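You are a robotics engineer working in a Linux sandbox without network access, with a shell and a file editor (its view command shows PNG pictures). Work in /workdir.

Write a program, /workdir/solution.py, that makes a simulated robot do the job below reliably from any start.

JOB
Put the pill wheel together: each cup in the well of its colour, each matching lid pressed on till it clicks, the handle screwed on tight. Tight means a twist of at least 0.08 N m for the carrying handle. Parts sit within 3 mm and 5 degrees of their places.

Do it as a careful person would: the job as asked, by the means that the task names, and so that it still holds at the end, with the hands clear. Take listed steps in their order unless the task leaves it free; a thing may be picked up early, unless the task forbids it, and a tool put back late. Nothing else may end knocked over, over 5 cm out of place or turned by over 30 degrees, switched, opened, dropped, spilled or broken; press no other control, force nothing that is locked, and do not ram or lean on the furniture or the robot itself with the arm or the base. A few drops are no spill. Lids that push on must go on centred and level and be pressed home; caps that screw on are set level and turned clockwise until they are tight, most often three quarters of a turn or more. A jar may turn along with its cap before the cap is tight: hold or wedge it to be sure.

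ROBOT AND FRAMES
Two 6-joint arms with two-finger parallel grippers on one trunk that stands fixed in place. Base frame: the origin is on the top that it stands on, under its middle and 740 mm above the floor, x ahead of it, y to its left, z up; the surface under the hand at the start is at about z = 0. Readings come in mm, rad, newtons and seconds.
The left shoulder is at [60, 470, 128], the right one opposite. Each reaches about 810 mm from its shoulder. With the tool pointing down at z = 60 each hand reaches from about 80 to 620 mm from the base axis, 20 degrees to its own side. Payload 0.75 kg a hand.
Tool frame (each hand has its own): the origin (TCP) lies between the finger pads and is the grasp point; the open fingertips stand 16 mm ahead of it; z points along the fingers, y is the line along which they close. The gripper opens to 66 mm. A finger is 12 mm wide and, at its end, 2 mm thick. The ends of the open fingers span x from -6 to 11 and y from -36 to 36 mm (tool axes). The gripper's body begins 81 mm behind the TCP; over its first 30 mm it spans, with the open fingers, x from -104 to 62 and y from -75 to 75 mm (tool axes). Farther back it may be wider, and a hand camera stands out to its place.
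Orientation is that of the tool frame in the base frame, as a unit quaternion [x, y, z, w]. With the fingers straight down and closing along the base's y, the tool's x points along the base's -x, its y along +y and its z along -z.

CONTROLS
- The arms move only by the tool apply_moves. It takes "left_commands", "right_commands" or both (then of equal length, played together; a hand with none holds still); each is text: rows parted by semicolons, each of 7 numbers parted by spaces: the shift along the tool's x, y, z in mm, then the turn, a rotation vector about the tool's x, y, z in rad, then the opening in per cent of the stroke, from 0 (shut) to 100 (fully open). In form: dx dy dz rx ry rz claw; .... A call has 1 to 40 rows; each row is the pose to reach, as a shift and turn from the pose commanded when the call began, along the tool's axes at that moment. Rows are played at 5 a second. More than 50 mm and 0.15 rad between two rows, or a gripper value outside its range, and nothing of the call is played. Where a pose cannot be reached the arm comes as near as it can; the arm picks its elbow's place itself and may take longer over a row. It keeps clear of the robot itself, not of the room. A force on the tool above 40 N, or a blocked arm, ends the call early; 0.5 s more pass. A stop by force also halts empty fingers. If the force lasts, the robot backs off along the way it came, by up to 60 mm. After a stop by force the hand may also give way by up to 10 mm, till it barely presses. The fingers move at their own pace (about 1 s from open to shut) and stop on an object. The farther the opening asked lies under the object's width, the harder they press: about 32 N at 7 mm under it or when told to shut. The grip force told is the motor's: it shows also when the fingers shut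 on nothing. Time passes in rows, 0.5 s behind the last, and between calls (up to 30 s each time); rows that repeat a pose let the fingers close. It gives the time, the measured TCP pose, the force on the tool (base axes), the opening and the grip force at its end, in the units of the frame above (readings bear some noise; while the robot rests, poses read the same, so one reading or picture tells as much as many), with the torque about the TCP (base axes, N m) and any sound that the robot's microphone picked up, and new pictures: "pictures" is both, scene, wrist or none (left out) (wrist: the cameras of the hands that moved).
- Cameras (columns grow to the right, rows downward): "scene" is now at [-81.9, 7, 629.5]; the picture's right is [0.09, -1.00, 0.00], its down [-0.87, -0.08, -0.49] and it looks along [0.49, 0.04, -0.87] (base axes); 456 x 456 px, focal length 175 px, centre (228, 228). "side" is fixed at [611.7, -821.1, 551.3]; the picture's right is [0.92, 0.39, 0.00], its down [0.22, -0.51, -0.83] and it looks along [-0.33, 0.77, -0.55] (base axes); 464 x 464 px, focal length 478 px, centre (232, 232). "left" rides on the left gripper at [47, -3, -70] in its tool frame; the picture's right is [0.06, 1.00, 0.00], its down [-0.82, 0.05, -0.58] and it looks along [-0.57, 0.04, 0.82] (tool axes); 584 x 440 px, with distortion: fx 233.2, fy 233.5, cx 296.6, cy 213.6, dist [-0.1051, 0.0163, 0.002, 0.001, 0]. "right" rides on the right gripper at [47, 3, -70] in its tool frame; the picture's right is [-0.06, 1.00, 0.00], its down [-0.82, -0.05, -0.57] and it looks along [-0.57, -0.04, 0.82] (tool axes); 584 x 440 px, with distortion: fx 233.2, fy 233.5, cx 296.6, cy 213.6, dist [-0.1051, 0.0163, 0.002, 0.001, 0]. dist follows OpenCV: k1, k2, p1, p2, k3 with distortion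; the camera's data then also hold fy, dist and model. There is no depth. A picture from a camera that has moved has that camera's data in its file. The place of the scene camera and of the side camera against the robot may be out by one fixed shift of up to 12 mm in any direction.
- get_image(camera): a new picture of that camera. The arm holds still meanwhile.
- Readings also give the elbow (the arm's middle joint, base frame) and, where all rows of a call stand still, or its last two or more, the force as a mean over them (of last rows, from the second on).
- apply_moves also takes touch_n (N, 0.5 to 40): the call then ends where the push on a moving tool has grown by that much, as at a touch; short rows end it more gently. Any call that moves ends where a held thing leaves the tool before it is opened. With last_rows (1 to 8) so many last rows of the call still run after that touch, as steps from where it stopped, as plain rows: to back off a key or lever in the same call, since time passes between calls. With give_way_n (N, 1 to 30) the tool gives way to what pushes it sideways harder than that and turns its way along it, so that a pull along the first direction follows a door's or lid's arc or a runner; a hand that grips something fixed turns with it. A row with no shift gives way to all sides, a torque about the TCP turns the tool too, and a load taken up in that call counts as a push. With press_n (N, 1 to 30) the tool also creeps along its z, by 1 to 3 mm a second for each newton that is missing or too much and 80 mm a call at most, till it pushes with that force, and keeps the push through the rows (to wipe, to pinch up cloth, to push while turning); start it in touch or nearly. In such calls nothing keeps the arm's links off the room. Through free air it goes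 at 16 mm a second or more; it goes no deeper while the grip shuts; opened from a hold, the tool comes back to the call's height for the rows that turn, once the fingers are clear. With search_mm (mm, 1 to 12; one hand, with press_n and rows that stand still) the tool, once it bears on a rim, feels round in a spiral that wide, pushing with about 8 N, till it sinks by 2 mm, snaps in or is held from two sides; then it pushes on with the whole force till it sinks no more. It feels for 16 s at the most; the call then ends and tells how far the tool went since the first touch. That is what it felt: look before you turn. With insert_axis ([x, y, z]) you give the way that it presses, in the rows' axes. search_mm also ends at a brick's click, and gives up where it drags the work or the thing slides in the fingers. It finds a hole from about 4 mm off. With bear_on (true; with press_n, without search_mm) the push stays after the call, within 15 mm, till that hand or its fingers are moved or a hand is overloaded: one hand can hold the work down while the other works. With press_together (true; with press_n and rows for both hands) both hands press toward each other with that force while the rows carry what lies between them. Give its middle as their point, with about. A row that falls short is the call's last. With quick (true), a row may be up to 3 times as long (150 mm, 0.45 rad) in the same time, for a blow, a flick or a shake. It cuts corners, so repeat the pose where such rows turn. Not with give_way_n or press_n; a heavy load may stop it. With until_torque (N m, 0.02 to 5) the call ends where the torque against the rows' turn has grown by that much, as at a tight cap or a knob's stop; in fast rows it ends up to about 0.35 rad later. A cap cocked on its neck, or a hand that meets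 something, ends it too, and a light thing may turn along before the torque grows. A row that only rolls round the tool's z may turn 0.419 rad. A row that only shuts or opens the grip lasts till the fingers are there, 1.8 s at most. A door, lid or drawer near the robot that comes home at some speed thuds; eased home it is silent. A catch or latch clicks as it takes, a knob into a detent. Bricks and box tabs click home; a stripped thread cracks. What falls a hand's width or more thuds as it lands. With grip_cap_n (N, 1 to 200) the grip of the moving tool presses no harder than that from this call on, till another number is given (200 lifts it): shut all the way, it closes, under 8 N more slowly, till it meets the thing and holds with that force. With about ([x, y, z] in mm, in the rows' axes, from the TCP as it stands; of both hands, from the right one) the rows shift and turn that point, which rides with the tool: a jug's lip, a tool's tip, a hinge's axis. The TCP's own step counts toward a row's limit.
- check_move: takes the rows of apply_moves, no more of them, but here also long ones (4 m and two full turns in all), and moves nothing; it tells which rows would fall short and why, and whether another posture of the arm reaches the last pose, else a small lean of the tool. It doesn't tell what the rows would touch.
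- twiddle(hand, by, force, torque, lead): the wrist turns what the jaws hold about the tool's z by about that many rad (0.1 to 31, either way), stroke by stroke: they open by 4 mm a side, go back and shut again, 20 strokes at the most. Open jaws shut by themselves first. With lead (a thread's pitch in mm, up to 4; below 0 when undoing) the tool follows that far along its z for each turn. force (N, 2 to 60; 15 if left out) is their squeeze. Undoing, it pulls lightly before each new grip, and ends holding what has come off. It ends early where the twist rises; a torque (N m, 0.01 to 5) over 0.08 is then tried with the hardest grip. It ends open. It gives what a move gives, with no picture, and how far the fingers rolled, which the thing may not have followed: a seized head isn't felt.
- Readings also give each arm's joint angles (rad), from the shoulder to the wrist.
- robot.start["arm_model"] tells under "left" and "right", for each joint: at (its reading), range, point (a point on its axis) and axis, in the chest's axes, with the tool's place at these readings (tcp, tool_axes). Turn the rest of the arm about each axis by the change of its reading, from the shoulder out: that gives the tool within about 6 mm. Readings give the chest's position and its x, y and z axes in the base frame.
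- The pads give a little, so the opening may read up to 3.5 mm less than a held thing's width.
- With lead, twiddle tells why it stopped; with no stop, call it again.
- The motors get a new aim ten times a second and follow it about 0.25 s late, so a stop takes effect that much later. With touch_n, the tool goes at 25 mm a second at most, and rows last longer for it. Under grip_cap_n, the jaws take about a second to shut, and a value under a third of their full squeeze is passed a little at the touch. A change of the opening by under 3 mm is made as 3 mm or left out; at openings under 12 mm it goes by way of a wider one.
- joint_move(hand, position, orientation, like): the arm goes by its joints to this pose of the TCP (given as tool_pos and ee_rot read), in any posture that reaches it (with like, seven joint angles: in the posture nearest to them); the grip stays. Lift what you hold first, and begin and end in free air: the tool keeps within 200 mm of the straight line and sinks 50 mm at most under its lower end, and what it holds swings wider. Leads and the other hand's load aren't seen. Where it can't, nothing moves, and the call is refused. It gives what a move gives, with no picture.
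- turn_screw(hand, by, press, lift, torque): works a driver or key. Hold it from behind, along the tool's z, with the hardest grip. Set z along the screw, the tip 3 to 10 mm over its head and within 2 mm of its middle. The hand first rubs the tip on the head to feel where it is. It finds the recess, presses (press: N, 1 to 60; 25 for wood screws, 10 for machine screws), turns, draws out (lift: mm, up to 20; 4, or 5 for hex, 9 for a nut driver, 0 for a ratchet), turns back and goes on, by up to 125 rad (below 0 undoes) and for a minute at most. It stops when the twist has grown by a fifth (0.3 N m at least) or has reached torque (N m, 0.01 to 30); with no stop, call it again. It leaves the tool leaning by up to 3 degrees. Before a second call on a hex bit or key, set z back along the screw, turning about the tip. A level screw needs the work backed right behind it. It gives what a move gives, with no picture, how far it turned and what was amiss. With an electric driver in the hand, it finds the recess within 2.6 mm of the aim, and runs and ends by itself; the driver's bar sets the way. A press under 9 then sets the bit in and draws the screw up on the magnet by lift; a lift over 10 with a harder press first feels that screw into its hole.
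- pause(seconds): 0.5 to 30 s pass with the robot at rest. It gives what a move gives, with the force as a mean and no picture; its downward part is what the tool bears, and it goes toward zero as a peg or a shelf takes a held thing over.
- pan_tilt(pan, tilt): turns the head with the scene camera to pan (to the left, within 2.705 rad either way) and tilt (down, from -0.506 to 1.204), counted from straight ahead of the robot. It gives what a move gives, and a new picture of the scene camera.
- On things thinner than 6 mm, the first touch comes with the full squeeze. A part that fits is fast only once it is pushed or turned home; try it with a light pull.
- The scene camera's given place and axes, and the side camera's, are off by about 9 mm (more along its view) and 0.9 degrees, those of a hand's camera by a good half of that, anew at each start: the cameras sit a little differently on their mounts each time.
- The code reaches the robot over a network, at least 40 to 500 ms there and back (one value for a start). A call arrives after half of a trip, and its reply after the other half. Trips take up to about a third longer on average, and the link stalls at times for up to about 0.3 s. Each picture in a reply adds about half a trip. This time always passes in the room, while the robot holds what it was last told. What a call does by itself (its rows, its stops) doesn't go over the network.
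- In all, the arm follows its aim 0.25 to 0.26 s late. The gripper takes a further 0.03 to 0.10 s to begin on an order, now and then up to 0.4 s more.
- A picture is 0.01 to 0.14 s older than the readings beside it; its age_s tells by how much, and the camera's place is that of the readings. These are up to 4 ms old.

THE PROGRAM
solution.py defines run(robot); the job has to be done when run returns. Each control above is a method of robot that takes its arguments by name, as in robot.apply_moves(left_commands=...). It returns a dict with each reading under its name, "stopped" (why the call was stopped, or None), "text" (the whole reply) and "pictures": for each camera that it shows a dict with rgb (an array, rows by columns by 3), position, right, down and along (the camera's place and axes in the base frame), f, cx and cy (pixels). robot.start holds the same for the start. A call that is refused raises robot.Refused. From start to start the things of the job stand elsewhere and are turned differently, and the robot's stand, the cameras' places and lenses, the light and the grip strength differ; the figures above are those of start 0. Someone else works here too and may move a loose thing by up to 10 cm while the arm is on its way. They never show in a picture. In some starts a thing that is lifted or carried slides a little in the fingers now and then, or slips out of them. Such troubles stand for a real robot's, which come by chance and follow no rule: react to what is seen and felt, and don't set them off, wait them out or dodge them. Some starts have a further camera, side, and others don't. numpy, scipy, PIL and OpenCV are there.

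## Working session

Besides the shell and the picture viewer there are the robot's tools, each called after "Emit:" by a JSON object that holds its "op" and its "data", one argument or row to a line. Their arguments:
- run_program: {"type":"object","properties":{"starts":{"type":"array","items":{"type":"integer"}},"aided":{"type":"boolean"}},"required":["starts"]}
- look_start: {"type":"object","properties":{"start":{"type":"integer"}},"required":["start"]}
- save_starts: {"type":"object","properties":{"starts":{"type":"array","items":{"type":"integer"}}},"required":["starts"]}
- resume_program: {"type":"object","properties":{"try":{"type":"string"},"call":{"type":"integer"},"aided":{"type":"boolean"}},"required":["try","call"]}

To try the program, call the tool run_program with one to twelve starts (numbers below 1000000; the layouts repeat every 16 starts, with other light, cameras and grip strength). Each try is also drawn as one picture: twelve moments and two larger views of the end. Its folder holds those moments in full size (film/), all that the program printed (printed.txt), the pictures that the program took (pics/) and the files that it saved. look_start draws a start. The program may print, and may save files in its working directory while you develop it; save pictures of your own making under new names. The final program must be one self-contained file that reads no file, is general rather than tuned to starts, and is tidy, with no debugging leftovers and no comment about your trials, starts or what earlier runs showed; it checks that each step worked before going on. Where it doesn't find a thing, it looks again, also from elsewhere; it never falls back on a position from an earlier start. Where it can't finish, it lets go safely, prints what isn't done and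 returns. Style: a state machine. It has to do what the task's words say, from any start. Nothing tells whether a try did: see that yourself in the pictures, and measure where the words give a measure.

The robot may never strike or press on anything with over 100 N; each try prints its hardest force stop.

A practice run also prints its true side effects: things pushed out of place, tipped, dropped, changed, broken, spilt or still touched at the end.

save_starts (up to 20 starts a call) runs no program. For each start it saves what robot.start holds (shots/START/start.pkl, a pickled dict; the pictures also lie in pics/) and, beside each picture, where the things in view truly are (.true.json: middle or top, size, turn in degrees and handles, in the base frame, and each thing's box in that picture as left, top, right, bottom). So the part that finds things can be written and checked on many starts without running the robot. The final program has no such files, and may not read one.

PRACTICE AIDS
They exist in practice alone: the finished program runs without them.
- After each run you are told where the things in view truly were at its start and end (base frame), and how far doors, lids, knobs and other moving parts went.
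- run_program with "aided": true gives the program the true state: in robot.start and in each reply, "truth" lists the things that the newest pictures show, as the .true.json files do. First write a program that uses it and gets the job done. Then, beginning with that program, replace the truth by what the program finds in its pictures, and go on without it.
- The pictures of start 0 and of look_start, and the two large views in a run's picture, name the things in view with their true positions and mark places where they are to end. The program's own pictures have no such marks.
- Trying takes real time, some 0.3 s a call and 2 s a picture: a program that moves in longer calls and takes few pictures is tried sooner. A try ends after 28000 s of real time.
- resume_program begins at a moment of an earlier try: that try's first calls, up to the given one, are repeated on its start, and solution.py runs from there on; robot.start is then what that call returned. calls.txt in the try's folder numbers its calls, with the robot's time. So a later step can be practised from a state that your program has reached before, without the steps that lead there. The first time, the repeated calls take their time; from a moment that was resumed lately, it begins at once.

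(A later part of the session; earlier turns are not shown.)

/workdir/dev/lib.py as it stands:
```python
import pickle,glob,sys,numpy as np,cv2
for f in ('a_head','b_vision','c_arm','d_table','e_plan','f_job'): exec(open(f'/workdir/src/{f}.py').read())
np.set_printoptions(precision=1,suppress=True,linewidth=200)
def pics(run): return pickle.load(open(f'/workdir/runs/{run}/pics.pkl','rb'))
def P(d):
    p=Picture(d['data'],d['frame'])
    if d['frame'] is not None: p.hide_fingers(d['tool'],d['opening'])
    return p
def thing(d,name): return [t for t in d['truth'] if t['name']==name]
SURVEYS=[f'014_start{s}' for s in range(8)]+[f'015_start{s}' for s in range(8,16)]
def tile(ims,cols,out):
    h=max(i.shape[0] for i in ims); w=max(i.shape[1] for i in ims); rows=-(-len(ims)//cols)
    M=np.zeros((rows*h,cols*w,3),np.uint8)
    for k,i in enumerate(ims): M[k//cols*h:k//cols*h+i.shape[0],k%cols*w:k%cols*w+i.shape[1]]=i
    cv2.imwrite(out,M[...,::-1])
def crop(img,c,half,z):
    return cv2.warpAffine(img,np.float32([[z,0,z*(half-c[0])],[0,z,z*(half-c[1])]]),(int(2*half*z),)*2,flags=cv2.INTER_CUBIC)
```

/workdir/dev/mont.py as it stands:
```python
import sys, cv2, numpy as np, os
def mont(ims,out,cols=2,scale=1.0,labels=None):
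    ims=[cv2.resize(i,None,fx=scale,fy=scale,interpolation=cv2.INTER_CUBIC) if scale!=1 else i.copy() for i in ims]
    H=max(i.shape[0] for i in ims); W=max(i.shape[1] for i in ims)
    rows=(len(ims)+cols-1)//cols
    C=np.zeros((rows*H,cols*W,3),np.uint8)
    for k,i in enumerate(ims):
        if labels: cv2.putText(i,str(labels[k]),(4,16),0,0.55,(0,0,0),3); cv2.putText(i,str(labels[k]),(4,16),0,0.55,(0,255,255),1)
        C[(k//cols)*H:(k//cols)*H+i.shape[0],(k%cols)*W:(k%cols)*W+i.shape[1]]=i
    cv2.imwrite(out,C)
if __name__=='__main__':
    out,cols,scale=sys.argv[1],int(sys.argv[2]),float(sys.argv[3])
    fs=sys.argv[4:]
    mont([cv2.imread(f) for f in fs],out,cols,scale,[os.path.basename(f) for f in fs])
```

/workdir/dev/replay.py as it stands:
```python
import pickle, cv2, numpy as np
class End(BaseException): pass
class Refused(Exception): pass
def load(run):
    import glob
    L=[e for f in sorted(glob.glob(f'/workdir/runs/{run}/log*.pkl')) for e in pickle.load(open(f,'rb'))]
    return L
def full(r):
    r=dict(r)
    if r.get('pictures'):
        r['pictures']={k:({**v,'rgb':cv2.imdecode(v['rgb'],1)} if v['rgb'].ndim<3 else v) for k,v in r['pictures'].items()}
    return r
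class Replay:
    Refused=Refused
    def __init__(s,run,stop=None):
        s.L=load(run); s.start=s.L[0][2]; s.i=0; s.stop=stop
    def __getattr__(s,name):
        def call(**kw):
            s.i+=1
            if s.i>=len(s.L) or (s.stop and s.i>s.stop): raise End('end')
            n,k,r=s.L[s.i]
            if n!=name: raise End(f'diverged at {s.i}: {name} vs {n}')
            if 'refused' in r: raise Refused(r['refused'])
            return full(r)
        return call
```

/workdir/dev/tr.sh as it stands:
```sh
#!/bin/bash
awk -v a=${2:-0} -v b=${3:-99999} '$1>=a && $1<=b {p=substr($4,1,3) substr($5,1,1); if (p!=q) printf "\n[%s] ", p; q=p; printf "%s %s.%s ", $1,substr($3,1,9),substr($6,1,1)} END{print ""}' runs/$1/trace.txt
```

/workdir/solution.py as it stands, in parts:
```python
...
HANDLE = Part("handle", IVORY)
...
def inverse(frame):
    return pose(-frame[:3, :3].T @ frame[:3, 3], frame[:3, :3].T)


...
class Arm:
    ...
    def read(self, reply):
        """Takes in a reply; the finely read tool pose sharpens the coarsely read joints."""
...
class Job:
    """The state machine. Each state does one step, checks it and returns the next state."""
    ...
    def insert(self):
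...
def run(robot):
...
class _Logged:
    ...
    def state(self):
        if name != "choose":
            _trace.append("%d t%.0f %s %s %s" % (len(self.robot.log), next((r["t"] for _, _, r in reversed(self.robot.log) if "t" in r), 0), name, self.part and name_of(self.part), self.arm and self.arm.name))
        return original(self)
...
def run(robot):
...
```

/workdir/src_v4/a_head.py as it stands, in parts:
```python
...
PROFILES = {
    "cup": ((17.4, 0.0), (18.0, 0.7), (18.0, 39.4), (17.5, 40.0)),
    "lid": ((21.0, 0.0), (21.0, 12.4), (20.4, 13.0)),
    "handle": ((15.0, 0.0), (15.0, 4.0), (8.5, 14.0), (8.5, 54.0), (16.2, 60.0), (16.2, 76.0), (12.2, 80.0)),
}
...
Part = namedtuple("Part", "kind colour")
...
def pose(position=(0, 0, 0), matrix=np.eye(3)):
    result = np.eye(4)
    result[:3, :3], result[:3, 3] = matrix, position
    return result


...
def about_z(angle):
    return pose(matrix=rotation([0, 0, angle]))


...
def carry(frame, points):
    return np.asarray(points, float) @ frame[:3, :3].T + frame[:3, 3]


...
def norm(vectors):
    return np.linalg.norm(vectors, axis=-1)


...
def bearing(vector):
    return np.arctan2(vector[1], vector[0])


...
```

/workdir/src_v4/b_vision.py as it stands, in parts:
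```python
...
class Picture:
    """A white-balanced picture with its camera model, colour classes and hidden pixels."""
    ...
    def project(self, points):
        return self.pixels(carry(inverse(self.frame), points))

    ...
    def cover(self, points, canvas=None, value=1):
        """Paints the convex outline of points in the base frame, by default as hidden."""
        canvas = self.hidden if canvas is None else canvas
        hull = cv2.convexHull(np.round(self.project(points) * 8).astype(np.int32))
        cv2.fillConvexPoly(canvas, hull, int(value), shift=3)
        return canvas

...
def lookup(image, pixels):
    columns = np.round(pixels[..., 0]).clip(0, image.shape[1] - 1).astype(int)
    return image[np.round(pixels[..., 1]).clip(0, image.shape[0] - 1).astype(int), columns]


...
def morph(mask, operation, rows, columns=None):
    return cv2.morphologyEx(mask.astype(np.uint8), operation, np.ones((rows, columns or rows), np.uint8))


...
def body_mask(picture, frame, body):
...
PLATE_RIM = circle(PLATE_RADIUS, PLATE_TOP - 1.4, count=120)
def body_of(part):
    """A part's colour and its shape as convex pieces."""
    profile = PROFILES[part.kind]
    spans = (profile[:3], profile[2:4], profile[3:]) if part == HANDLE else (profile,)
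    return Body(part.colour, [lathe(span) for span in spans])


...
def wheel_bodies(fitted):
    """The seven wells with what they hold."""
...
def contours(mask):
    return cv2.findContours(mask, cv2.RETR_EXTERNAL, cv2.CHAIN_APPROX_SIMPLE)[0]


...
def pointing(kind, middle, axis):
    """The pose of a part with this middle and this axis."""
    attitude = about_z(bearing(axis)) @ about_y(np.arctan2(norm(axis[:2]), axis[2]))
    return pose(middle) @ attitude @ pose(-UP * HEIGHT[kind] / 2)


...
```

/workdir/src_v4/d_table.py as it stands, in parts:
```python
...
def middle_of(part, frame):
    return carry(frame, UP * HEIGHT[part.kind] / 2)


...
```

Emit:
{"op": "run_program", "data": {
  "starts": [68,69,70,79],
  "aided": true
}}

```text
start 68: the program ran to its end; ended at 1624 s after 621 calls; force stops 0; side effects: none; picture: runs/033_start68/film.png
truly, at the start (base frame, mm): pill wheel middle [257.0, -35.0, 11.0], turned -95.0 degrees; pill cup middle [279.0, 291.0, 20.0], turned -116.0 degrees; pill cup middle [493.0, 199.0, 20.0], turned 176.0 degrees; pill cup middle [418.0, 9.0, 20.0], turned 107.0 degrees; pill cup middle [116.0, 256.0, 20.0], turned 7.0 degrees; pill cup middle [236.0, 193.0, 20.0], turned 151.0 degrees; pill cup middle [200.0, 119.0, 20.0], turned -107.0 degrees; pill cup middle [362.0, 125.0, 20.0], turned 27.0 degrees; pill cup lid middle [222.0, -233.0, 7.0], turned 154.0 degrees; pill cup lid middle [54.0, -176.0, 7.0], turned -172.0 degrees; pill cup lid middle [308.0, -258.0, 7.0], turned -68.0 degrees; pill cup lid middle [240.0, -433.0, 7.0], turned 47.0 degrees; pill cup lid middle [423.0, -93.0, 7.0], turned 167.0 degrees; pill cup lid middle [450.0, -321.0, 7.0], turned -36.0 degrees; pill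 cup lid middle [237.0, -346.0, 7.0], turned 170.0 degrees; carrying handle middle [430.0, -238.0, 16.0], turned 166.0 degrees
truly, at the end (base frame, mm): pill wheel middle [256.0, -34.0, 11.0], turned -95.0 degrees; pill cup middle [190.0, -27.0, 29.0], turned -157.0 degrees; pill cup middle [220.0, 22.0, 29.0], turned 100.0 degrees; pill cup middle [276.0, 29.0, 29.0], turned 150.0 degrees; pill cup middle [317.0, -11.0, 29.0], turned 1.0 degrees; pill cup middle [312.0, -67.0, 29.0], turned -84.0 degrees; pill cup middle [264.0, -100.0, 29.0], turned -115.0 degrees; pill cup middle [210.0, -81.0, 29.0], turned 6.0 degrees; pill cup lid middle [190.0, -27.0, 47.0], turned 133.0 degrees; pill cup lid middle [220.0, 22.0, 47.0], turned 119.0 degrees; pill cup lid middle [276.0, 29.0, 47.0], turned -115.0 degrees; pill cup lid middle [317.0, -11.0, 47.0], turned 178.0 degrees; pill cup lid middle [312.0, -67.0, 47.0], turned 161.0 degrees; pill cup lid middle [264.0, -100.0, 47.0], turned -87.0 degrees; pill cup lid middle [210.0, -81.0, 47.0], turned -59.0 degrees; carrying handle middle [254.0, -23.0, 25.0], turned 111.0 degrees
Interrupted in lift: stopped in row 6 (right hand): the held thing left the tool; the commanded pose is now the measured one
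444 handle no stray
464 handle no stray
484 handle no stray
504 handle no stray
524 handle no stray
544 handle no stray
564 handle no stray
584 handle no stray
604 handle no stray
Not done: handle
calls 622 cpu 122 {'prepare': 1, 'calibrate': 1, 'survey': 12, 'approach': 18, 'check_ends': 14, 'grasp': 18, 'lift': 18, 'deliver': 15, 'insert': 14, 'release': 14, 'inspect': 3, 'press': 7, 'carry_to_spot': 2, 'set_down': 2, 'recover': 2, 'back_off': 2, 'search_wheel': 9, 'search_table': 9, 'postpone': 9, 'finish': 1}

start 69: the program ran to its end; ended at 1096 s after 508 calls; force stops 0; side effects: none; picture: runs/033_start69/film.png
truly, at the start (base frame, mm): pill wheel middle [254.0, 91.0, 11.0], turned -91.0 degrees; pill cup middle [356.0, 549.0, 20.0], turned -135.0 degrees; pill cup middle [454.0, 271.0, 20.0], turned -118.0 degrees; pill cup middle [272.0, 392.0, 20.0], turned 116.0 degrees; pill cup middle [386.0, 277.0, 20.0], turned -62.0 degrees; pill cup middle [219.0, 273.0, 20.0], turned 76.0 degrees; pill cup middle [218.0, 565.0, 20.0], turned 0.0 degrees; pill cup middle [393.0, 374.0, 20.0], turned 65.0 degrees; pill cup lid middle [192.0, -115.0, 7.0], turned -176.0 degrees; pill cup lid middle [344.0, -228.0, 7.0], turned 45.0 degrees; pill cup lid middle [168.0, -210.0, 7.0], turned 93.0 degrees; pill cup lid middle [319.0, -113.0, 7.0], turned 21.0 degrees; pill cup lid middle [266.0, -313.0, 7.0], turned 1.0 degrees; pill cup lid middle [388.0, -73.0, 7.0], turned -96.0 degrees; pill cup lid middle [489.0, -136.0, 7.0], turned 127.0 degrees; carrying handle middle [68.0, -234.0, 16.0], turned -66.0 degrees
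truly, at the end (base frame, mm): pill wheel middle [255.0, 89.0, 11.0], turned -90.0 degrees; pill cup middle [184.0, 90.0, 34.0], turned 133.0 degrees; pill cup middle [214.0, 141.0, 29.0], turned 150.0 degrees; pill cup middle [270.0, 153.0, 29.0], turned 127.0 degrees; pill cup middle [315.0, 117.0, 29.0], turned -92.0 degrees; pill cup middle [315.0, 61.0, 29.0], turned 62.0 degrees; pill cup middle [270.0, 24.0, 29.0], turned -122.0 degrees; pill cup middle [213.0, 38.0, 29.0], turned 66.0 degrees; pill cup lid middle [177.0, 89.0, 50.0], turned 169.0 degrees; pill cup lid middle [214.0, 141.0, 47.0], turned 15.0 degrees; pill cup lid middle [270.0, 153.0, 47.0], turned -43.0 degrees; pill cup lid middle [315.0, 117.0, 47.0], turned 38.0 degrees; pill cup lid middle [315.0, 61.0, 47.0], turned -165.0 degrees; pill cup lid middle [270.0, 24.0, 47.0], turned -79.0 degrees; pill cup lid middle [213.0, 38.0, 47.0], turned 128.0 degrees; carrying handle middle [262.0, 82.0, 25.0], turned -50.0 degrees
420 handle stray z 39 tilt 3 true 42 err [  4. -15. -10.]
Not done: handle
calls 509 cpu 66 {'prepare': 1, 'calibrate': 1, 'survey': 14, 'approach': 31, 'check_ends': 14, 'grasp': 21, 'lift': 21, 'deliver': 17, 'insert': 14, 'release': 14, 'inspect': 3, 'press': 7, 'carry_to_spot': 4, 'set_down': 4, 'recover': 3, 'back_off': 3, 'search_wheel': 1, 'postpone': 8, 'finish': 1}

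start 70: the program ran to its end; ended at 2657 s after 786 calls; force stops 0; side effects: none; picture: runs/033_start70/film.png
truly, at the start (base frame, mm): pill wheel middle [266.0, 94.0, 11.0], turned 174.0 degrees; pill cup middle [426.0, 146.0, 20.0], turned 108.0 degrees; pill cup middle [199.0, 552.0, 20.0], turned -21.0 degrees; pill cup middle [351.0, 314.0, 20.0], turned 161.0 degrees; pill cup middle [104.0, 231.0, 20.0], turned -25.0 degrees; pill cup middle [545.0, 349.0, 20.0], turned -88.0 degrees; pill cup middle [423.0, 249.0, 20.0], turned 44.0 degrees; pill cup middle [174.0, 372.0, 20.0], turned -134.0 degrees; pill cup lid middle [249.0, -205.0, 7.0], turned 31.0 degrees; pill cup lid middle [132.0, -233.0, 7.0], turned 112.0 degrees; pill cup lid middle [339.0, -277.0, 7.0], turned 61.0 degrees; pill cup lid middle [456.0, -42.0, 7.0], turned 12.0 degrees; pill cup lid middle [370.0, -142.0, 7.0], turned -76.0 degrees; pill cup lid middle [460.0, 45.0, 7.0], turned 147.0 degrees; pill cup lid middle [239.0, -132.0, 7.0], turned -37.0 degrees; carrying handle middle [456.0, -173.0, 16.0], turned 94.0 degrees
truly, at the end (base frame, mm): pill wheel middle [267.0, 95.0, 11.0], turned 174.0 degrees; pill cup middle [274.0, 160.0, 29.0], turned 104.0 degrees; pill cup middle [323.0, 131.0, 29.0], turned -102.0 degrees; pill cup middle [331.0, 74.0, 29.0], turned 139.0 degrees; pill cup middle [290.0, 32.0, 29.0], turned -49.0 degrees; pill cup middle [230.0, 35.0, 34.0], turned -119.0 degrees; pill cup middle [202.0, 86.0, 29.0], turned -9.0 degrees; pill cup middle [219.0, 140.0, 29.0], turned 157.0 degrees; pill cup lid middle [274.0, 160.0, 47.0], turned 177.0 degrees; pill cup lid middle [323.0, 131.0, 47.0], turned -74.0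 degrees; pill cup lid middle [331.0, 74.0, 47.0], turned -66.0 degrees; pill cup lid middle [290.0, 32.0, 47.0], turned 8.0 degrees; pill cup lid middle [226.0, 30.0, 50.0], turned -123.0 degrees; pill cup lid middle [202.0, 86.0, 47.0], turned 126.0 degrees; pill cup lid middle [219.0, 140.0, 47.0], turned -106.0 degrees; carrying handle middle [285.0, 80.0, 24.0], turned 133.0 degrees
434 handle no stray
446 handle no stray
458 handle no stray
470 handle no stray
482 handle no stray
502 handle no stray
514 handle no stray
526 handle no stray
538 handle no stray
550 handle no stray
570 handle no stray
582 handle no stray
594 handle no stray
606 handle no stray
618 handle no stray
638 handle no stray
650 handle no stray
662 handle no stray
674 handle no stray
686 handle no stray
706 handle no stray
718 handle no stray
730 handle stray z 57 tilt 159 true 89 err [21. 15. 33.]
745 handle no stray
757 handle no stray
769 handle no stray
Not done: handle
calls 787 cpu 283 {'prepare': 1, 'calibrate': 1, 'survey': 28, 'approach': 37, 'check_ends': 14, 'grasp': 17, 'lift': 16, 'deliver': 15, 'insert': 14, 'release': 14, 'inspect': 3, 'press': 7, 'carry_to_spot': 1, 'set_down': 1, 'recover': 1, 'back_off': 2, 'search_wheel': 26, 'search_table': 25, 'postpone': 5, 'finish': 1}

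start 79: the program ran to its end; ended at 1860 s after 664 calls; force stops 0; side effects: none; picture: runs/033_start79/film.png
truly, at the start (base frame, mm): pill wheel middle [270.0, 0.0, 11.0], turned -90.0 degrees; pill cup middle [102.0, 70.0, 20.0], turned -21.0 degrees; pill cup middle [430.0, 188.0, 20.0], turned -71.0 degrees; pill cup middle [113.0, 343.0, 20.0], turned -119.0 degrees; pill cup middle [193.0, 372.0, 20.0], turned -132.0 degrees; pill cup middle [231.0, 164.0, 20.0], turned -92.0 degrees; pill cup middle [421.0, 32.0, 20.0], turned -58.0 degrees; pill cup middle [363.0, 337.0, 20.0], turned -167.0 degrees; pill cup lid middle [358.0, -444.0, 7.0], turned 54.0 degrees; pill cup lid middle [59.0, -134.0, 7.0], turned 56.0 degrees; pill cup lid middle [241.0, -263.0, 7.0], turned -117.0 degrees; pill cup lid middle [318.0, -335.0, 7.0], turned 5.0 degrees; pill cup lid middle [98.0, -208.0, 7.0], turned -66.0 degrees; pill cup lid middle [366.0, -211.0, 7.0], turned -20.0 degrees; pill cup lid middle [435.0, -111.0, 7.0], turned 54.0 degrees; carrying handle middle [213.0, -440.0, 16.0], turned 29.0 degrees
truly, at the end (base frame, mm): pill wheel middle [270.0, 1.0, 11.0], turned -90.0 degrees; pill cup middle [205.0, 1.0, 29.0], turned -23.0 degrees; pill cup middle [229.0, 52.0, 29.0], turned -128.0 degrees; pill cup middle [286.0, 65.0, 29.0], turned -73.0 degrees; pill cup middle [330.0, 30.0, 29.0], turned -102.0 degrees; pill cup middle [330.0, -27.0, 29.0], turned -121.0 degrees; pill cup middle [286.0, -64.0, 29.0], turned -119.0 degrees; pill cup middle [229.0, -51.0, 29.0], turned -170.0 degrees; pill cup lid middle [205.0, 1.0, 47.0], turned 130.0 degrees; pill cup lid middle [229.0, 52.0, 47.0], turned 13.0 degrees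; pill cup lid middle [286.0, 65.0, 47.0], turned 33.0 degrees; pill cup lid middle [330.0, 30.0, 47.0], turned -101.0 degrees; pill cup lid middle [330.0, -27.0, 47.0], turned 9.0 degrees; pill cup lid middle [286.0, -64.0, 47.0], turned -35.0 degrees; pill cup lid middle [229.0, -51.0, 47.0], turned 7.0 degrees; carrying handle middle [254.0, -68.0, 26.0], turned -22.0 degrees
445 handle no stray
465 handle no stray
477 handle no stray
497 handle no stray
509 handle no stray
522 handle no stray
542 handle no stray
562 handle no stray
582 handle no stray
602 handle no stray
622 handle no stray
634 handle no stray
654 handle no stray
Not done: handle
calls 665 cpu 164 {'prepare': 1, 'calibrate': 1, 'survey': 15, 'approach': 22, 'check_ends': 14, 'grasp': 17, 'lift': 17, 'deliver': 15, 'insert': 14, 'release': 14, 'inspect': 3, 'press': 7, 'carry_to_spot': 2, 'set_down': 2, 'recover': 1, 'back_off': 1, 'search_wheel': 13, 'search_table': 13, 'postpone': 8, 'finish': 1}
```

```bash
cd /workdir && grep -H "left the tool" runs/*/printed.txt | cut -c1-120; cat dev/show.py | head -30; dev/tr.sh 033_start68 420 470; dev/tr.sh 033_start69 395 470;  dev/tr.sh 033_start70 410 450; dev/tr.sh 033_start79 420 470
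```

```text
runs/010_start0/printed.txt:<run_path>.Interrupted: stopped in row 8 (right hand): the held thing left the tool; the com
runs/023_start47/printed.txt:Interrupted in deliver: stopped in row 8 (left hand): the held thing left the tool; the com
runs/023_start47/printed.txt:Interrupted in deliver: stopped in row 6 (left hand): the held thing left the tool; the com
runs/024_start47/printed.txt:Interrupted in insert: stopped in row 7 (left hand): the held thing left the tool; the comm
runs/026_start47/printed.txt:Interrupted in carry_to_spot: stopped in row 8 (right hand): the held thing left the tool; 
runs/028_start52/printed.txt:Interrupted in lift: stopped in row 5 (right hand): the held thing left the tool; the comma
runs/029_start52/printed.txt:Interrupted in deliver: stopped in row 6 (left hand): the held thing left the tool; the com
runs/033_start68/printed.txt:Interrupted in lift: stopped in row 6 (right hand): the held thing left the tool; the comma
"""show.py RUN out cols scale call... : the first pictures from these calls on (RUN:call for other runs; centre crop if scale>1)"""
import sys; sys.path.insert(0,'dev')
from replay import *
from mont import mont
LL={}; ims=[];lab=[]; z=float(sys.argv[4])
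for a in sys.argv[5:]:
    r,c=a.split(':') if ':' in a else (sys.argv[1],a); c=int(c)
    if r not in LL: LL[r]=load(r)
    L=LL[r]
    while not L[c][2].get('pictures'): c+=1
    for k,v in (full(L[c][2]).get('pictures') or {}).items():
        im=v['rgb'][...,::-1].copy()
        if z>1 and k!='scene':
            h,w=int(180/z),int(240/z); cy=int(np.clip(150,h,440-h)); im=im[cy-h:cy+h,292-w:292+w]
        ims.append(np.ascontiguousarray(im)); lab.append(f'{c} {k}')
mont(ims,sys.argv[2],int(sys.argv[3]),z,lab)

[hanr] 426 approach. 427 grasp. 431 lift. 432 deliver. 435 recover. 435 back_off. 436 survey. 439 search_wh. 444 search_ta. 457 postpone. 457 survey. 459 search_wh. 464 search_ta. 

[hanr] 403 approach. 
[hanl] 405 grasp. 409 lift. 410 deliver. 412 recover. 412 back_off. 413 survey. 415 search_wh. 
[hanr] 420 approach. 
[hanl] 422 grasp. 426 lift. 427 carry_to_. 428 set_down. 437 approach. 439 grasp. 443 lift. 444 carry_to_. 445 set_down. 452 approach. 453 grasp. 457 lift. 458 deliver. 461 recover. 461 back_off. 462 survey. 464 approach. 465 grasp. 470 lift. 

[hanr] 417 approach. 
[hanl] 419 grasp. 423 lift. 424 deliver. 426 recover. 426 back_off. 427 survey. 429 search_wh. 
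[hanr] 434 search_ta. 438 approach. 439 survey. 441 search_wh. 446 search_ta. 450 approach. 

[hanr] 427 approach. 428 grasp. 432 lift. 433 deliver. 436 recover. 436 back_off. 437 survey. 440 search_wh. 445 search_ta. 458 postpone. 458 survey. 460 search_wh. 465 search_ta. 469 approach. 470 survey. 
```

```bash
cd /workdir && python3 dev/show.py 033_start68 /tmp/a.png 3 1 439 440 442 033_start69:480 033_start70:429 033_start70:430 033_start70:432 033_start79:440 033_start79:443
```

```text
(no output)
```

View /tmp/a.png

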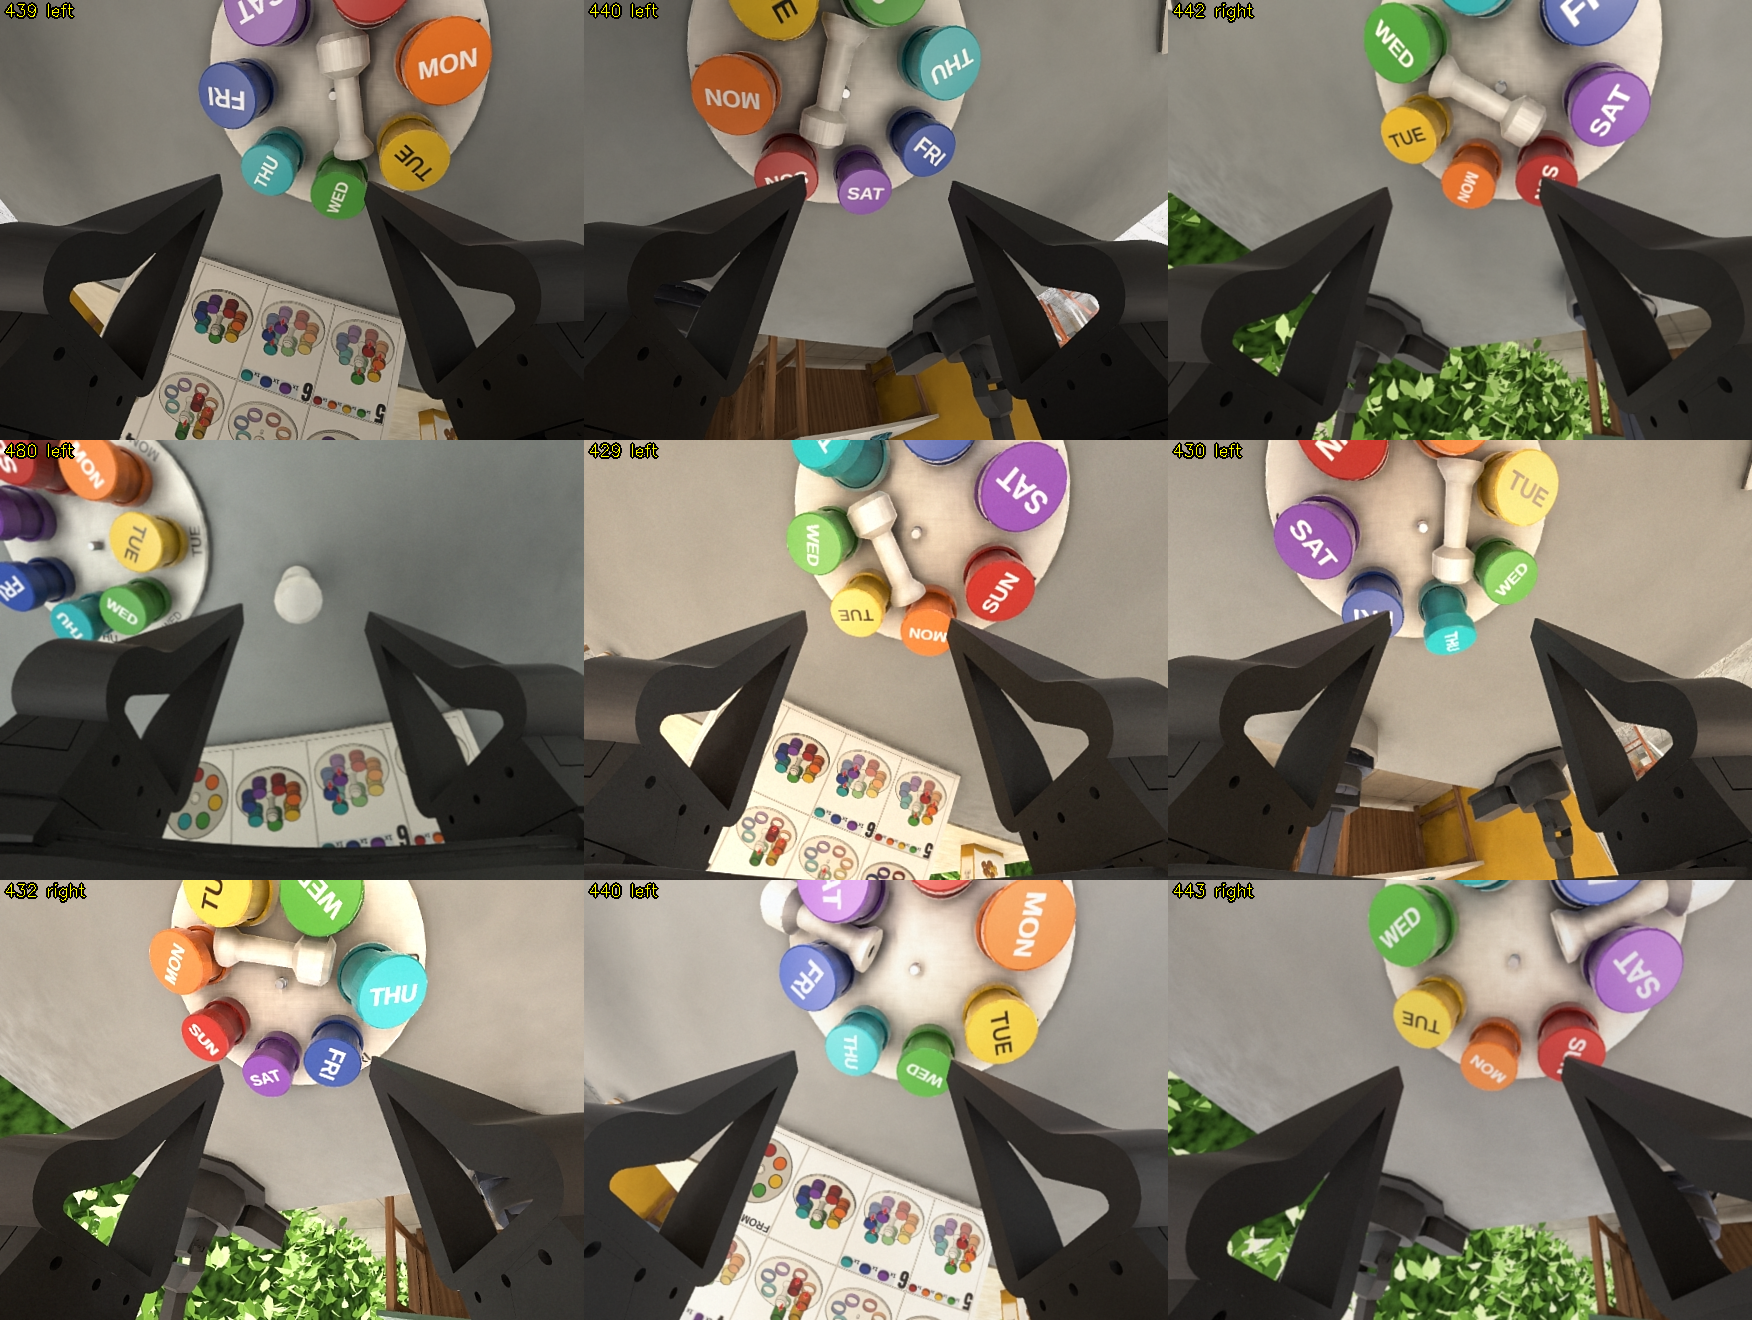

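```bash
cd /workdir && cat dev/grab.py dev/t12.py dev/replay.py; dev/tr.sh 033_start69 460 510
```

```text
"""grab.py RUN : replay, and save the job's knowledge at each stray that was found"""
import sys; sys.path.insert(0,'dev')
from replay import *
run_=sys.argv[1]
src=open(f'runs/{run_}/solution.py').read().split('# ---- development only\n')[0]
exec(src)
R=Replay(run_); OUT=[]; R.log=[]
_s=Job.search_wheel
def sw(j):
    st=_s(j); t=j.table; T=lambda d:{tuple(k):v for k,v in d.items()}
    if j.part in t.strays: OUT.append(dict(run=run_,call=R.i,part=tuple(j.part),loose=T(t.loose),strays=T(t.strays),fitted=[tuple(p) for p in t.fitted],sheets=t.sheets,state=j.tracker.state.copy()))
    return st
sw.__name__='search_wheel'; Job.search_wheel=sw
import io,contextlib
try:
    with contextlib.redirect_stdout(io.StringIO()): run(R)
except BaseException as e: print(repr(e))
pickle.dump(OUT,open(f'/workdir/dev/strays_{run_}.pkl','wb')); print(len(OUT))
exec(open('dev/lib.py').read())
sys.path.insert(0,'dev'); from replay import *
R=Replay('018_start3')
def restore(d):
    job=Job(R); t=job.table; T=lambda x:{Part(*k):v for k,v in x.items()}
    t.loose,t.strays,t.fitted,t.sheets=T(d['loose']),T(d['strays']),{Part(*p) for p in d['fitted']},d['sheets']
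    job.tracker.state[:]=d['state']; job.part=Part(*d['part'])
    for q in list(t.strays):
        if q!=job.part: t.forget(q)
    for a in job.arms: a.joints=PARKED.copy()
    return job
CASES=[d for f in sorted(glob.glob('dev/strays_*.pkl')) for d in pickle.load(open(f,'rb'))]
if __name__=='__main__':
  for d in CASES:
    job=restore(d); part=job.part; f=job.table.loose[part]; mid=middle_of(part,job.table.strays[part])
    if norm(mid[:2])>60 or part.kind!='lid': continue
    pl=job.planner(); m=pl.move(f); out=[]
    for margin,back in ((10,0),(5,0),(5,3)):
        hand=hand_points(42+margin); best=(-99,); best2=(-99,)
        for lean in np.arange(-1.6,2.2,0.15):
            for spin in np.arange(0,2*np.pi,0.13):
                tool=f@about_z(spin)@inverse(grip_of('lid',lean,6.5))@pose([0,0,-back])
                if tool[2,2]>-0.4: continue
                g=clearance(carry(tool,hand),pl.obstacles)
                row=(round(g,1),round(lean,2),round(tool[2,1],2))
                if g>best[0]: best=row
                if g>best2[0] and any(strain(a,tool,0.66)<np.inf and strain(a,hover(tool,70),0.47)<np.inf for a in job.arms): best2=row
        out.append('%s %s'%(best[0],tuple(map(float,best2))))
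    print(d['run'][-2:],d['call'],'r %.0f z %.0f tilt %.0f'%(norm(mid[:2]),mid[2],np.degrees(np.arccos(f[2,2]))),m and round(m.cost),' | '.join(out))
import pickle, cv2, numpy as np
class End(BaseException): pass
class Refused(Exception): pass
def load(run):
    import glob
    L=[e for f in sorted(glob.glob(f'/workdir/runs/{run}/log*.pkl')) for e in pickle.load(open(f,'rb'))]
    return L
def full(r):
    r=dict(r)
    if r.get('pictures'):
        r['pictures']={k:({**v,'rgb':cv2.imdecode(v['rgb'],1)} if v['rgb'].ndim<3 else v) for k,v in r['pictures'].items()}
    return r
class Replay:
    Refused=Refused
    def __init__(s,run,stop=None):
        s.L=load(run); s.start=s.L[0][2]; s.i=0; s.stop=stop
    def __getattr__(s,name):
        def call(**kw):
            s.i+=1
            if s.i>=len(s.L) or (s.stop and s.i>s.stop): raise End('end')
            n,k,r=s.L[s.i]
            if n!=name: raise End(f'diverged at {s.i}: {name} vs {n}')
            if 'refused' in r: raise Refused(r['refused'])
            return full(r)
        return call

[hanl] 461 recover. 461 back_off. 462 survey. 464 approach. 465 grasp. 470 lift. 471 carry_to_. 472 set_down. 480 approach. 481 grasp. 485 lift. 486 deliver. 488 recover. 488 back_off. 489 survey. 491 approach. 
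[hanr] 492 survey. 494 approach. 
[hanl] 494 postpone. 494 survey. 495 approach. 495 postpone. 495 survey. 496 approach. 496 postpone. 496 survey. 497 approach. 
[hanr] 498 survey. 500 approach. 
[hanl] 500 postpone. 500 survey. 501 approach. 501 postpone. 501 survey. 502 approach. 502 postpone. 502 survey. 503 approach. 503 postpone. 503 survey. 504 approach. 504 postpone. 504 survey. 
[Nonl] 505 inspect. 508 finish. 
```

```bash
cd /workdir && cat > dev/grabh.py <<'EOF'
"""grabh.py RUN : replay, and save the views of each search for the handle on the wheel"""
import sys; sys.path.insert(0,'dev')
from replay import *
run_=sys.argv[1]
src=open(f'runs/{run_}/solution.py').read().split('# ---- development only\n')[0]
exec(src)
R=Replay(run_); OUT=[]; R.log=[]; V=[]
_v=Job.view_wheel
def vw(j,*a):
    p,w=_v(j,*a)
    if w is not None:
        tr=j.arm.reply.get('truth') or []
        V.append(dict(data=j.arm.reply['pictures'][j.arm.name],frame=inverse(w)@p.frame,hidden=p.hidden.copy(),truth=[t for t in tr if t['name'] in('carrying handle','pill wheel','pill cup lid')],call=R.i))
    return p,w
Job.view_wheel=vw
def mk(n):
    o=getattr(Job,n)
    def sw(j):
        V.clear(); st=o(j); t=j.table
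        if (j.part==HANDLE and n=='search_wheel') or j.part is None:
            h=[x for v in V for x in v['truth'] if x['name']=='carrying handle']
            key=h[0]['centre'] if h else None
            if not any(d['key']==key and d['state_name']==n for d in OUT):
                OUT.append(dict(run=run_,call=R.i,key=key,state_name=n,views=list(V),fitted=[tuple(p) for p in t.fitted],sheets=t.sheets,state=j.tracker.state.copy()))
        return st
    sw.__name__=n; setattr(Job,n,sw)
mk('search_wheel'); mk('inspect')
import io,contextlib
try:
    with contextlib.redirect_stdout(io.StringIO()): run(R)
except BaseException as e: print(repr(e))
pickle.dump(OUT,open(f'/workdir/dev/handles_{run_}.pkl','wb')); print(run_,[(d['call'],d['key'],len(d['views'])) for d in OUT])
EOF
for r in 68 69 70 79; do echo 033_start$r; done | xargs -P2 -n1 python3 dev/grabh.py; cat dev/lib.py
```

```text
033_start69 [(419, [254.0, 56.0, 49.0], 4), (507, [262.0, 82.0, 25.0], 3)]
033_start68 [(443, [254.0, -23.0, 25.0], 4), (620, [254.0, -23.0, 25.0], 2)]
033_start79 [(444, [254.0, -68.0, 26.0], 4), (663, [254.0, -68.0, 26.0], 2)]
033_start70 [(433, [285.0, 80.0, 24.0], 4), (785, [285.0, 80.0, 24.0], 2)]
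import pickle,glob,sys,numpy as np,cv2
for f in ('a_head','b_vision','c_arm','d_table','e_plan','f_job'): exec(open(f'/workdir/src/{f}.py').read())
np.set_printoptions(precision=1,suppress=True,linewidth=200)
def pics(run): return pickle.load(open(f'/workdir/runs/{run}/pics.pkl','rb'))
def P(d):
    p=Picture(d['data'],d['frame'])
    if d['frame'] is not None: p.hide_fingers(d['tool'],d['opening'])
    return p
def thing(d,name): return [t for t in d['truth'] if t['name']==name]
SURVEYS=[f'014_start{s}' for s in range(8)]+[f'015_start{s}' for s in range(8,16)]
def tile(ims,cols,out):
    h=max(i.shape[0] for i in ims); w=max(i.shape[1] for i in ims); rows=-(-len(ims)//cols)
    M=np.zeros((rows*h,cols*w,3),np.uint8)
    for k,i in enumerate(ims): M[k//cols*h:k//cols*h+i.shape[0],k%cols*w:k%cols*w+i.shape[1]]=i
    cv2.imwrite(out,M[...,::-1])
def crop(img,c,half,z):
    return cv2.warpAffine(img,np.float32([[z,0,z*(half-c[0])],[0,z,z*(half-c[1])]]),(int(2*half*z),)*2,flags=cv2.INTER_CUBIC)
```

```bash
cd /workdir && cat > dev/t13.py <<'EOF'
exec(open('dev/lib.py').read())
import time
CASES=[d for f in sorted(glob.glob('dev/handles_*.pkl')) for d in pickle.load(open(f,'rb'))]
def views_of(d):
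    out=[]
    for v in d['views']:
        p=Picture(v['data']); p.frame=v['frame']; p.hidden=v['hidden'].copy(); out.append(p)
    return out
def true_of(d):
    ts=[t for v in d['views'] for t in v['truth']]
    h=[t for t in ts if t['name']=='carrying handle']; w=[t for t in ts if t['name']=='pill wheel'][0]
    W=pose([*w['centre'][:2],0])@about_z(np.radians(w['yaw']-90))
    return (carry(inverse(W),h[0]['centre']),h[0]['tilt']) if h else (np.full(3,999.),0)

def relief(picture,fitted):
    wells=np.max([body_mask(picture,np.eye(4),body) for body in wheel_bodies(fitted)],axis=0)
    pale=np.log(picture.smooth.min(2)+0.2*picture.level)
    pale=np.where(wells,cv2.morphologyEx(pale,cv2.MORPH_OPEN,np.ones((9,9))),pale)
    plate=picture.cover(PLATE_RIM,wells.copy())
    known=morph(wells,cv2.MORPH_GRADIENT,7)|morph(plate,cv2.MORPH_GRADIENT,9)|morph(picture.hidden,cv2.MORPH_DILATE,7)
    slope=np.dstack(np.gradient(cv2.GaussianBlur(pale,(0,0),0.8))[::-1])
    slope/=np.maximum(norm(slope),0.03)[...,None]
    slope[known>0]=0; slope[[0,-1]]=0; slope[:,[0,-1]]=0
    return slope

def find_handle(views,seed=0):
    radii,heights=np.transpose(PROFILES['handle'])
    along=np.linspace(2,76,14); across=np.interp(along,heights,radii)[:,None]; along=along[:,None]-40
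    def score(guesses,blur):
        middles,axes=guesses[:,None,:3],guesses[:,None,3:]/norm(guesses[:,3:])[:,None,None]
        total=0
        for picture,slope in views:
            slope=cv2.GaussianBlur(slope,(0,0),blur)
            side=np.cross(axes,middles-picture.frame[:3,3]); side/=norm(side)[...,None]
            left,right=(picture.project(middles+axes*along+sign*side*across) for sign in (-1,1))
            normal=(right-left)/norm(right-left)[...,None]
            a,b=(np.sum(lookup(slope,px)*normal*sign,-1) for px,sign in ((left,1),(right,-1)))
            a,b=(np.maximum(x,-NEG*x).mean(1) for x in (a,b))
            total+=np.sqrt(a*b)
        return total/len(views)
    rng=np.random.default_rng(seed)
    guesses=rng.uniform([-110,-110,20,-1,-1,-1],[110,110,75,1,1,1],(N,6))
    for size in np.geomspace(8,0.5,9):
        best=guesses[np.argsort(-score(guesses,max(size/2,0.7)))[:int(120*size)]]
        guesses=np.vstack([best,np.repeat(best,30,0)+rng.normal(0,size,(30*len(best),6))*[.5,.5,.5,.02,.02,.02]])
    return score(best[:1],0.7)[0],pointing('handle',best[0,:3],best[0,3:])
NEG,N=0.4,100000
if __name__=='__main__':
  ims=[]
  for d in CASES:
    ps=views_of(d); fitted={Part(*p) for p in d['fitted']}-{HANDLE}
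    views=[(p,relief(p,fitted)) for p in ps]; mid,tilt=true_of(d)
    for seed in range(3):
        t0=time.time(); s,f=find_handle(views,seed)
        print(d['run'][-2:],d['call'],len(ps),'true',mid,tilt,'score %.2f'%s,'err',middle_of(HANDLE,f)-mid,'tilt %.0f yaw %.0f'%(np.degrees(np.arccos(f[2,2])),np.degrees(bearing(f[:,2]))),'%.1fs'%(time.time()-t0))
    for p,sl in views[:2]:
        im=p.rgb.clip(0,255).astype(np.uint8).copy(); m=body_mask(p,f,body_of(HANDLE)); cv2.drawContours(im,contours(m),-1,(255,0,255),1)
        e=(np.dstack([sl*127+127,norm(sl)*255])).clip(0,255).astype(np.uint8)
        ims+= [im[:250,120:520],e[:250,120:520]]
  tile(ims,4,'/tmp/a.png')
EOF
python3 dev/t13.py
```

```text
68 443 4 true [  3.  -10.8  25. ] 89 score 0.80 err [-0.7  0.1  0.3] tilt 91 yaw 27 3.7s
68 443 4 true [  3.  -10.8  25. ] 89 score 0.80 err [-0.6  0.   0.2] tilt 92 yaw 27 4.0s
68 443 4 true [  3.  -10.8  25. ] 89 score 0.80 err [-0.6  0.2 -0.1] tilt 92 yaw 27 4.1s
68 620 2 true [  3.  -10.8  25. ] 89 score 0.86 err [ 2.1 -1.4 -8.7] tilt 114 yaw 22 2.3s
68 620 2 true [  3.  -10.8  25. ] 89 score 0.86 err [  1.7  -2.5 -10.7] tilt 111 yaw 22 1.9s
68 620 2 true [  3.  -10.8  25. ] 89 score 0.86 err [  3.4  -4.7 -27. ] tilt 64 yaw 30 1.9s
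69 419 4 true [ 1. 33. 49.] 42 score 0.64 err [-0.4  0.2 -0. ] tilt 38 yaw 107 4.2s
69 419 4 true [ 1. 33. 49.] 42 score 0.64 err [-0.4  0.3 -0.1] tilt 39 yaw 108 4.0s
69 419 4 true [ 1. 33. 49.] 42 score 0.64 err [-0.3  0.1  0.4] tilt 38 yaw 107 4.3s
69 507 3 true [-7.  7. 25.] 89 score 0.86 err [-0.7  1.2 -7. ] tilt 94 yaw 36 3.0s
69 507 3 true [-7.  7. 25.] 89 score 0.86 err [-0.8  1.2 -6.6] tilt 94 yaw 36 2.8s
69 507 3 true [-7.  7. 25.] 89 score 0.86 err [-0.8  1.4 -7. ] tilt 96 yaw 36 2.8s
70 433 4 true [-13.  -19.5  24. ] 89 score 0.71 err [0.1 0.6 0.5] tilt 87 yaw 138 3.2s
70 433 4 true [-13.  -19.5  24. ] 89 score 0.71 err [0.5 0.6 0.2] tilt 88 yaw 139 4.1s
70 433 4 true [-13.  -19.5  24. ] 89 score 0.71 err [ 0.7  0.6 -0.1] tilt 89 yaw 139 4.0s
70 785 2 true [-13.  -19.5  24. ] 89 score 0.82 err [ -3.7  -0.5 -11.5] tilt 53 yaw 127 2.1s
70 785 2 true [-13.  -19.5  24. ] 89 score 0.82 err [ -5.6   0.  -13.9] tilt 54 yaw 127 2.0s
70 785 2 true [-13.  -19.5  24. ] 89 score 0.83 err [ -5.1  -0.  -13.1] tilt 52 yaw 126 1.9s
79 444 4 true [16. 69. 26.] 92 score 0.50 err [-11.6 -32.2  -8. ] tilt 160 yaw 119 3.5s
79 444 4 true [16. 69. 26.] 92 score 0.51 err [-11.4 -32.5  -5.7] tilt 159 yaw 120 3.8s
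79 444 4 true [16. 69. 26.] 92 score 0.51 err [-11.4 -32.1  -6.3] tilt 159 yaw 120 3.7s
79 663 2 true [16. 69. 26.] 92 score 0.67 err [ -8.5 -26.6  -0.1] tilt 25 yaw -87 2.0s
79 663 2 true [16. 69. 26.] 92 score 0.67 err [ -8.8 -25.1  -3.9] tilt 26 yaw -89 1.8s
79 663 2 true [16. 69. 26.] 92 score 0.67 err [ -8.6 -24.4  -4.9] tilt 26 yaw -88 1.9s/workdir/dev/t13.py:36: RuntimeWarning: invalid value encountered in divide
  normal=(right-left)/norm(right-left)[...,None]
```

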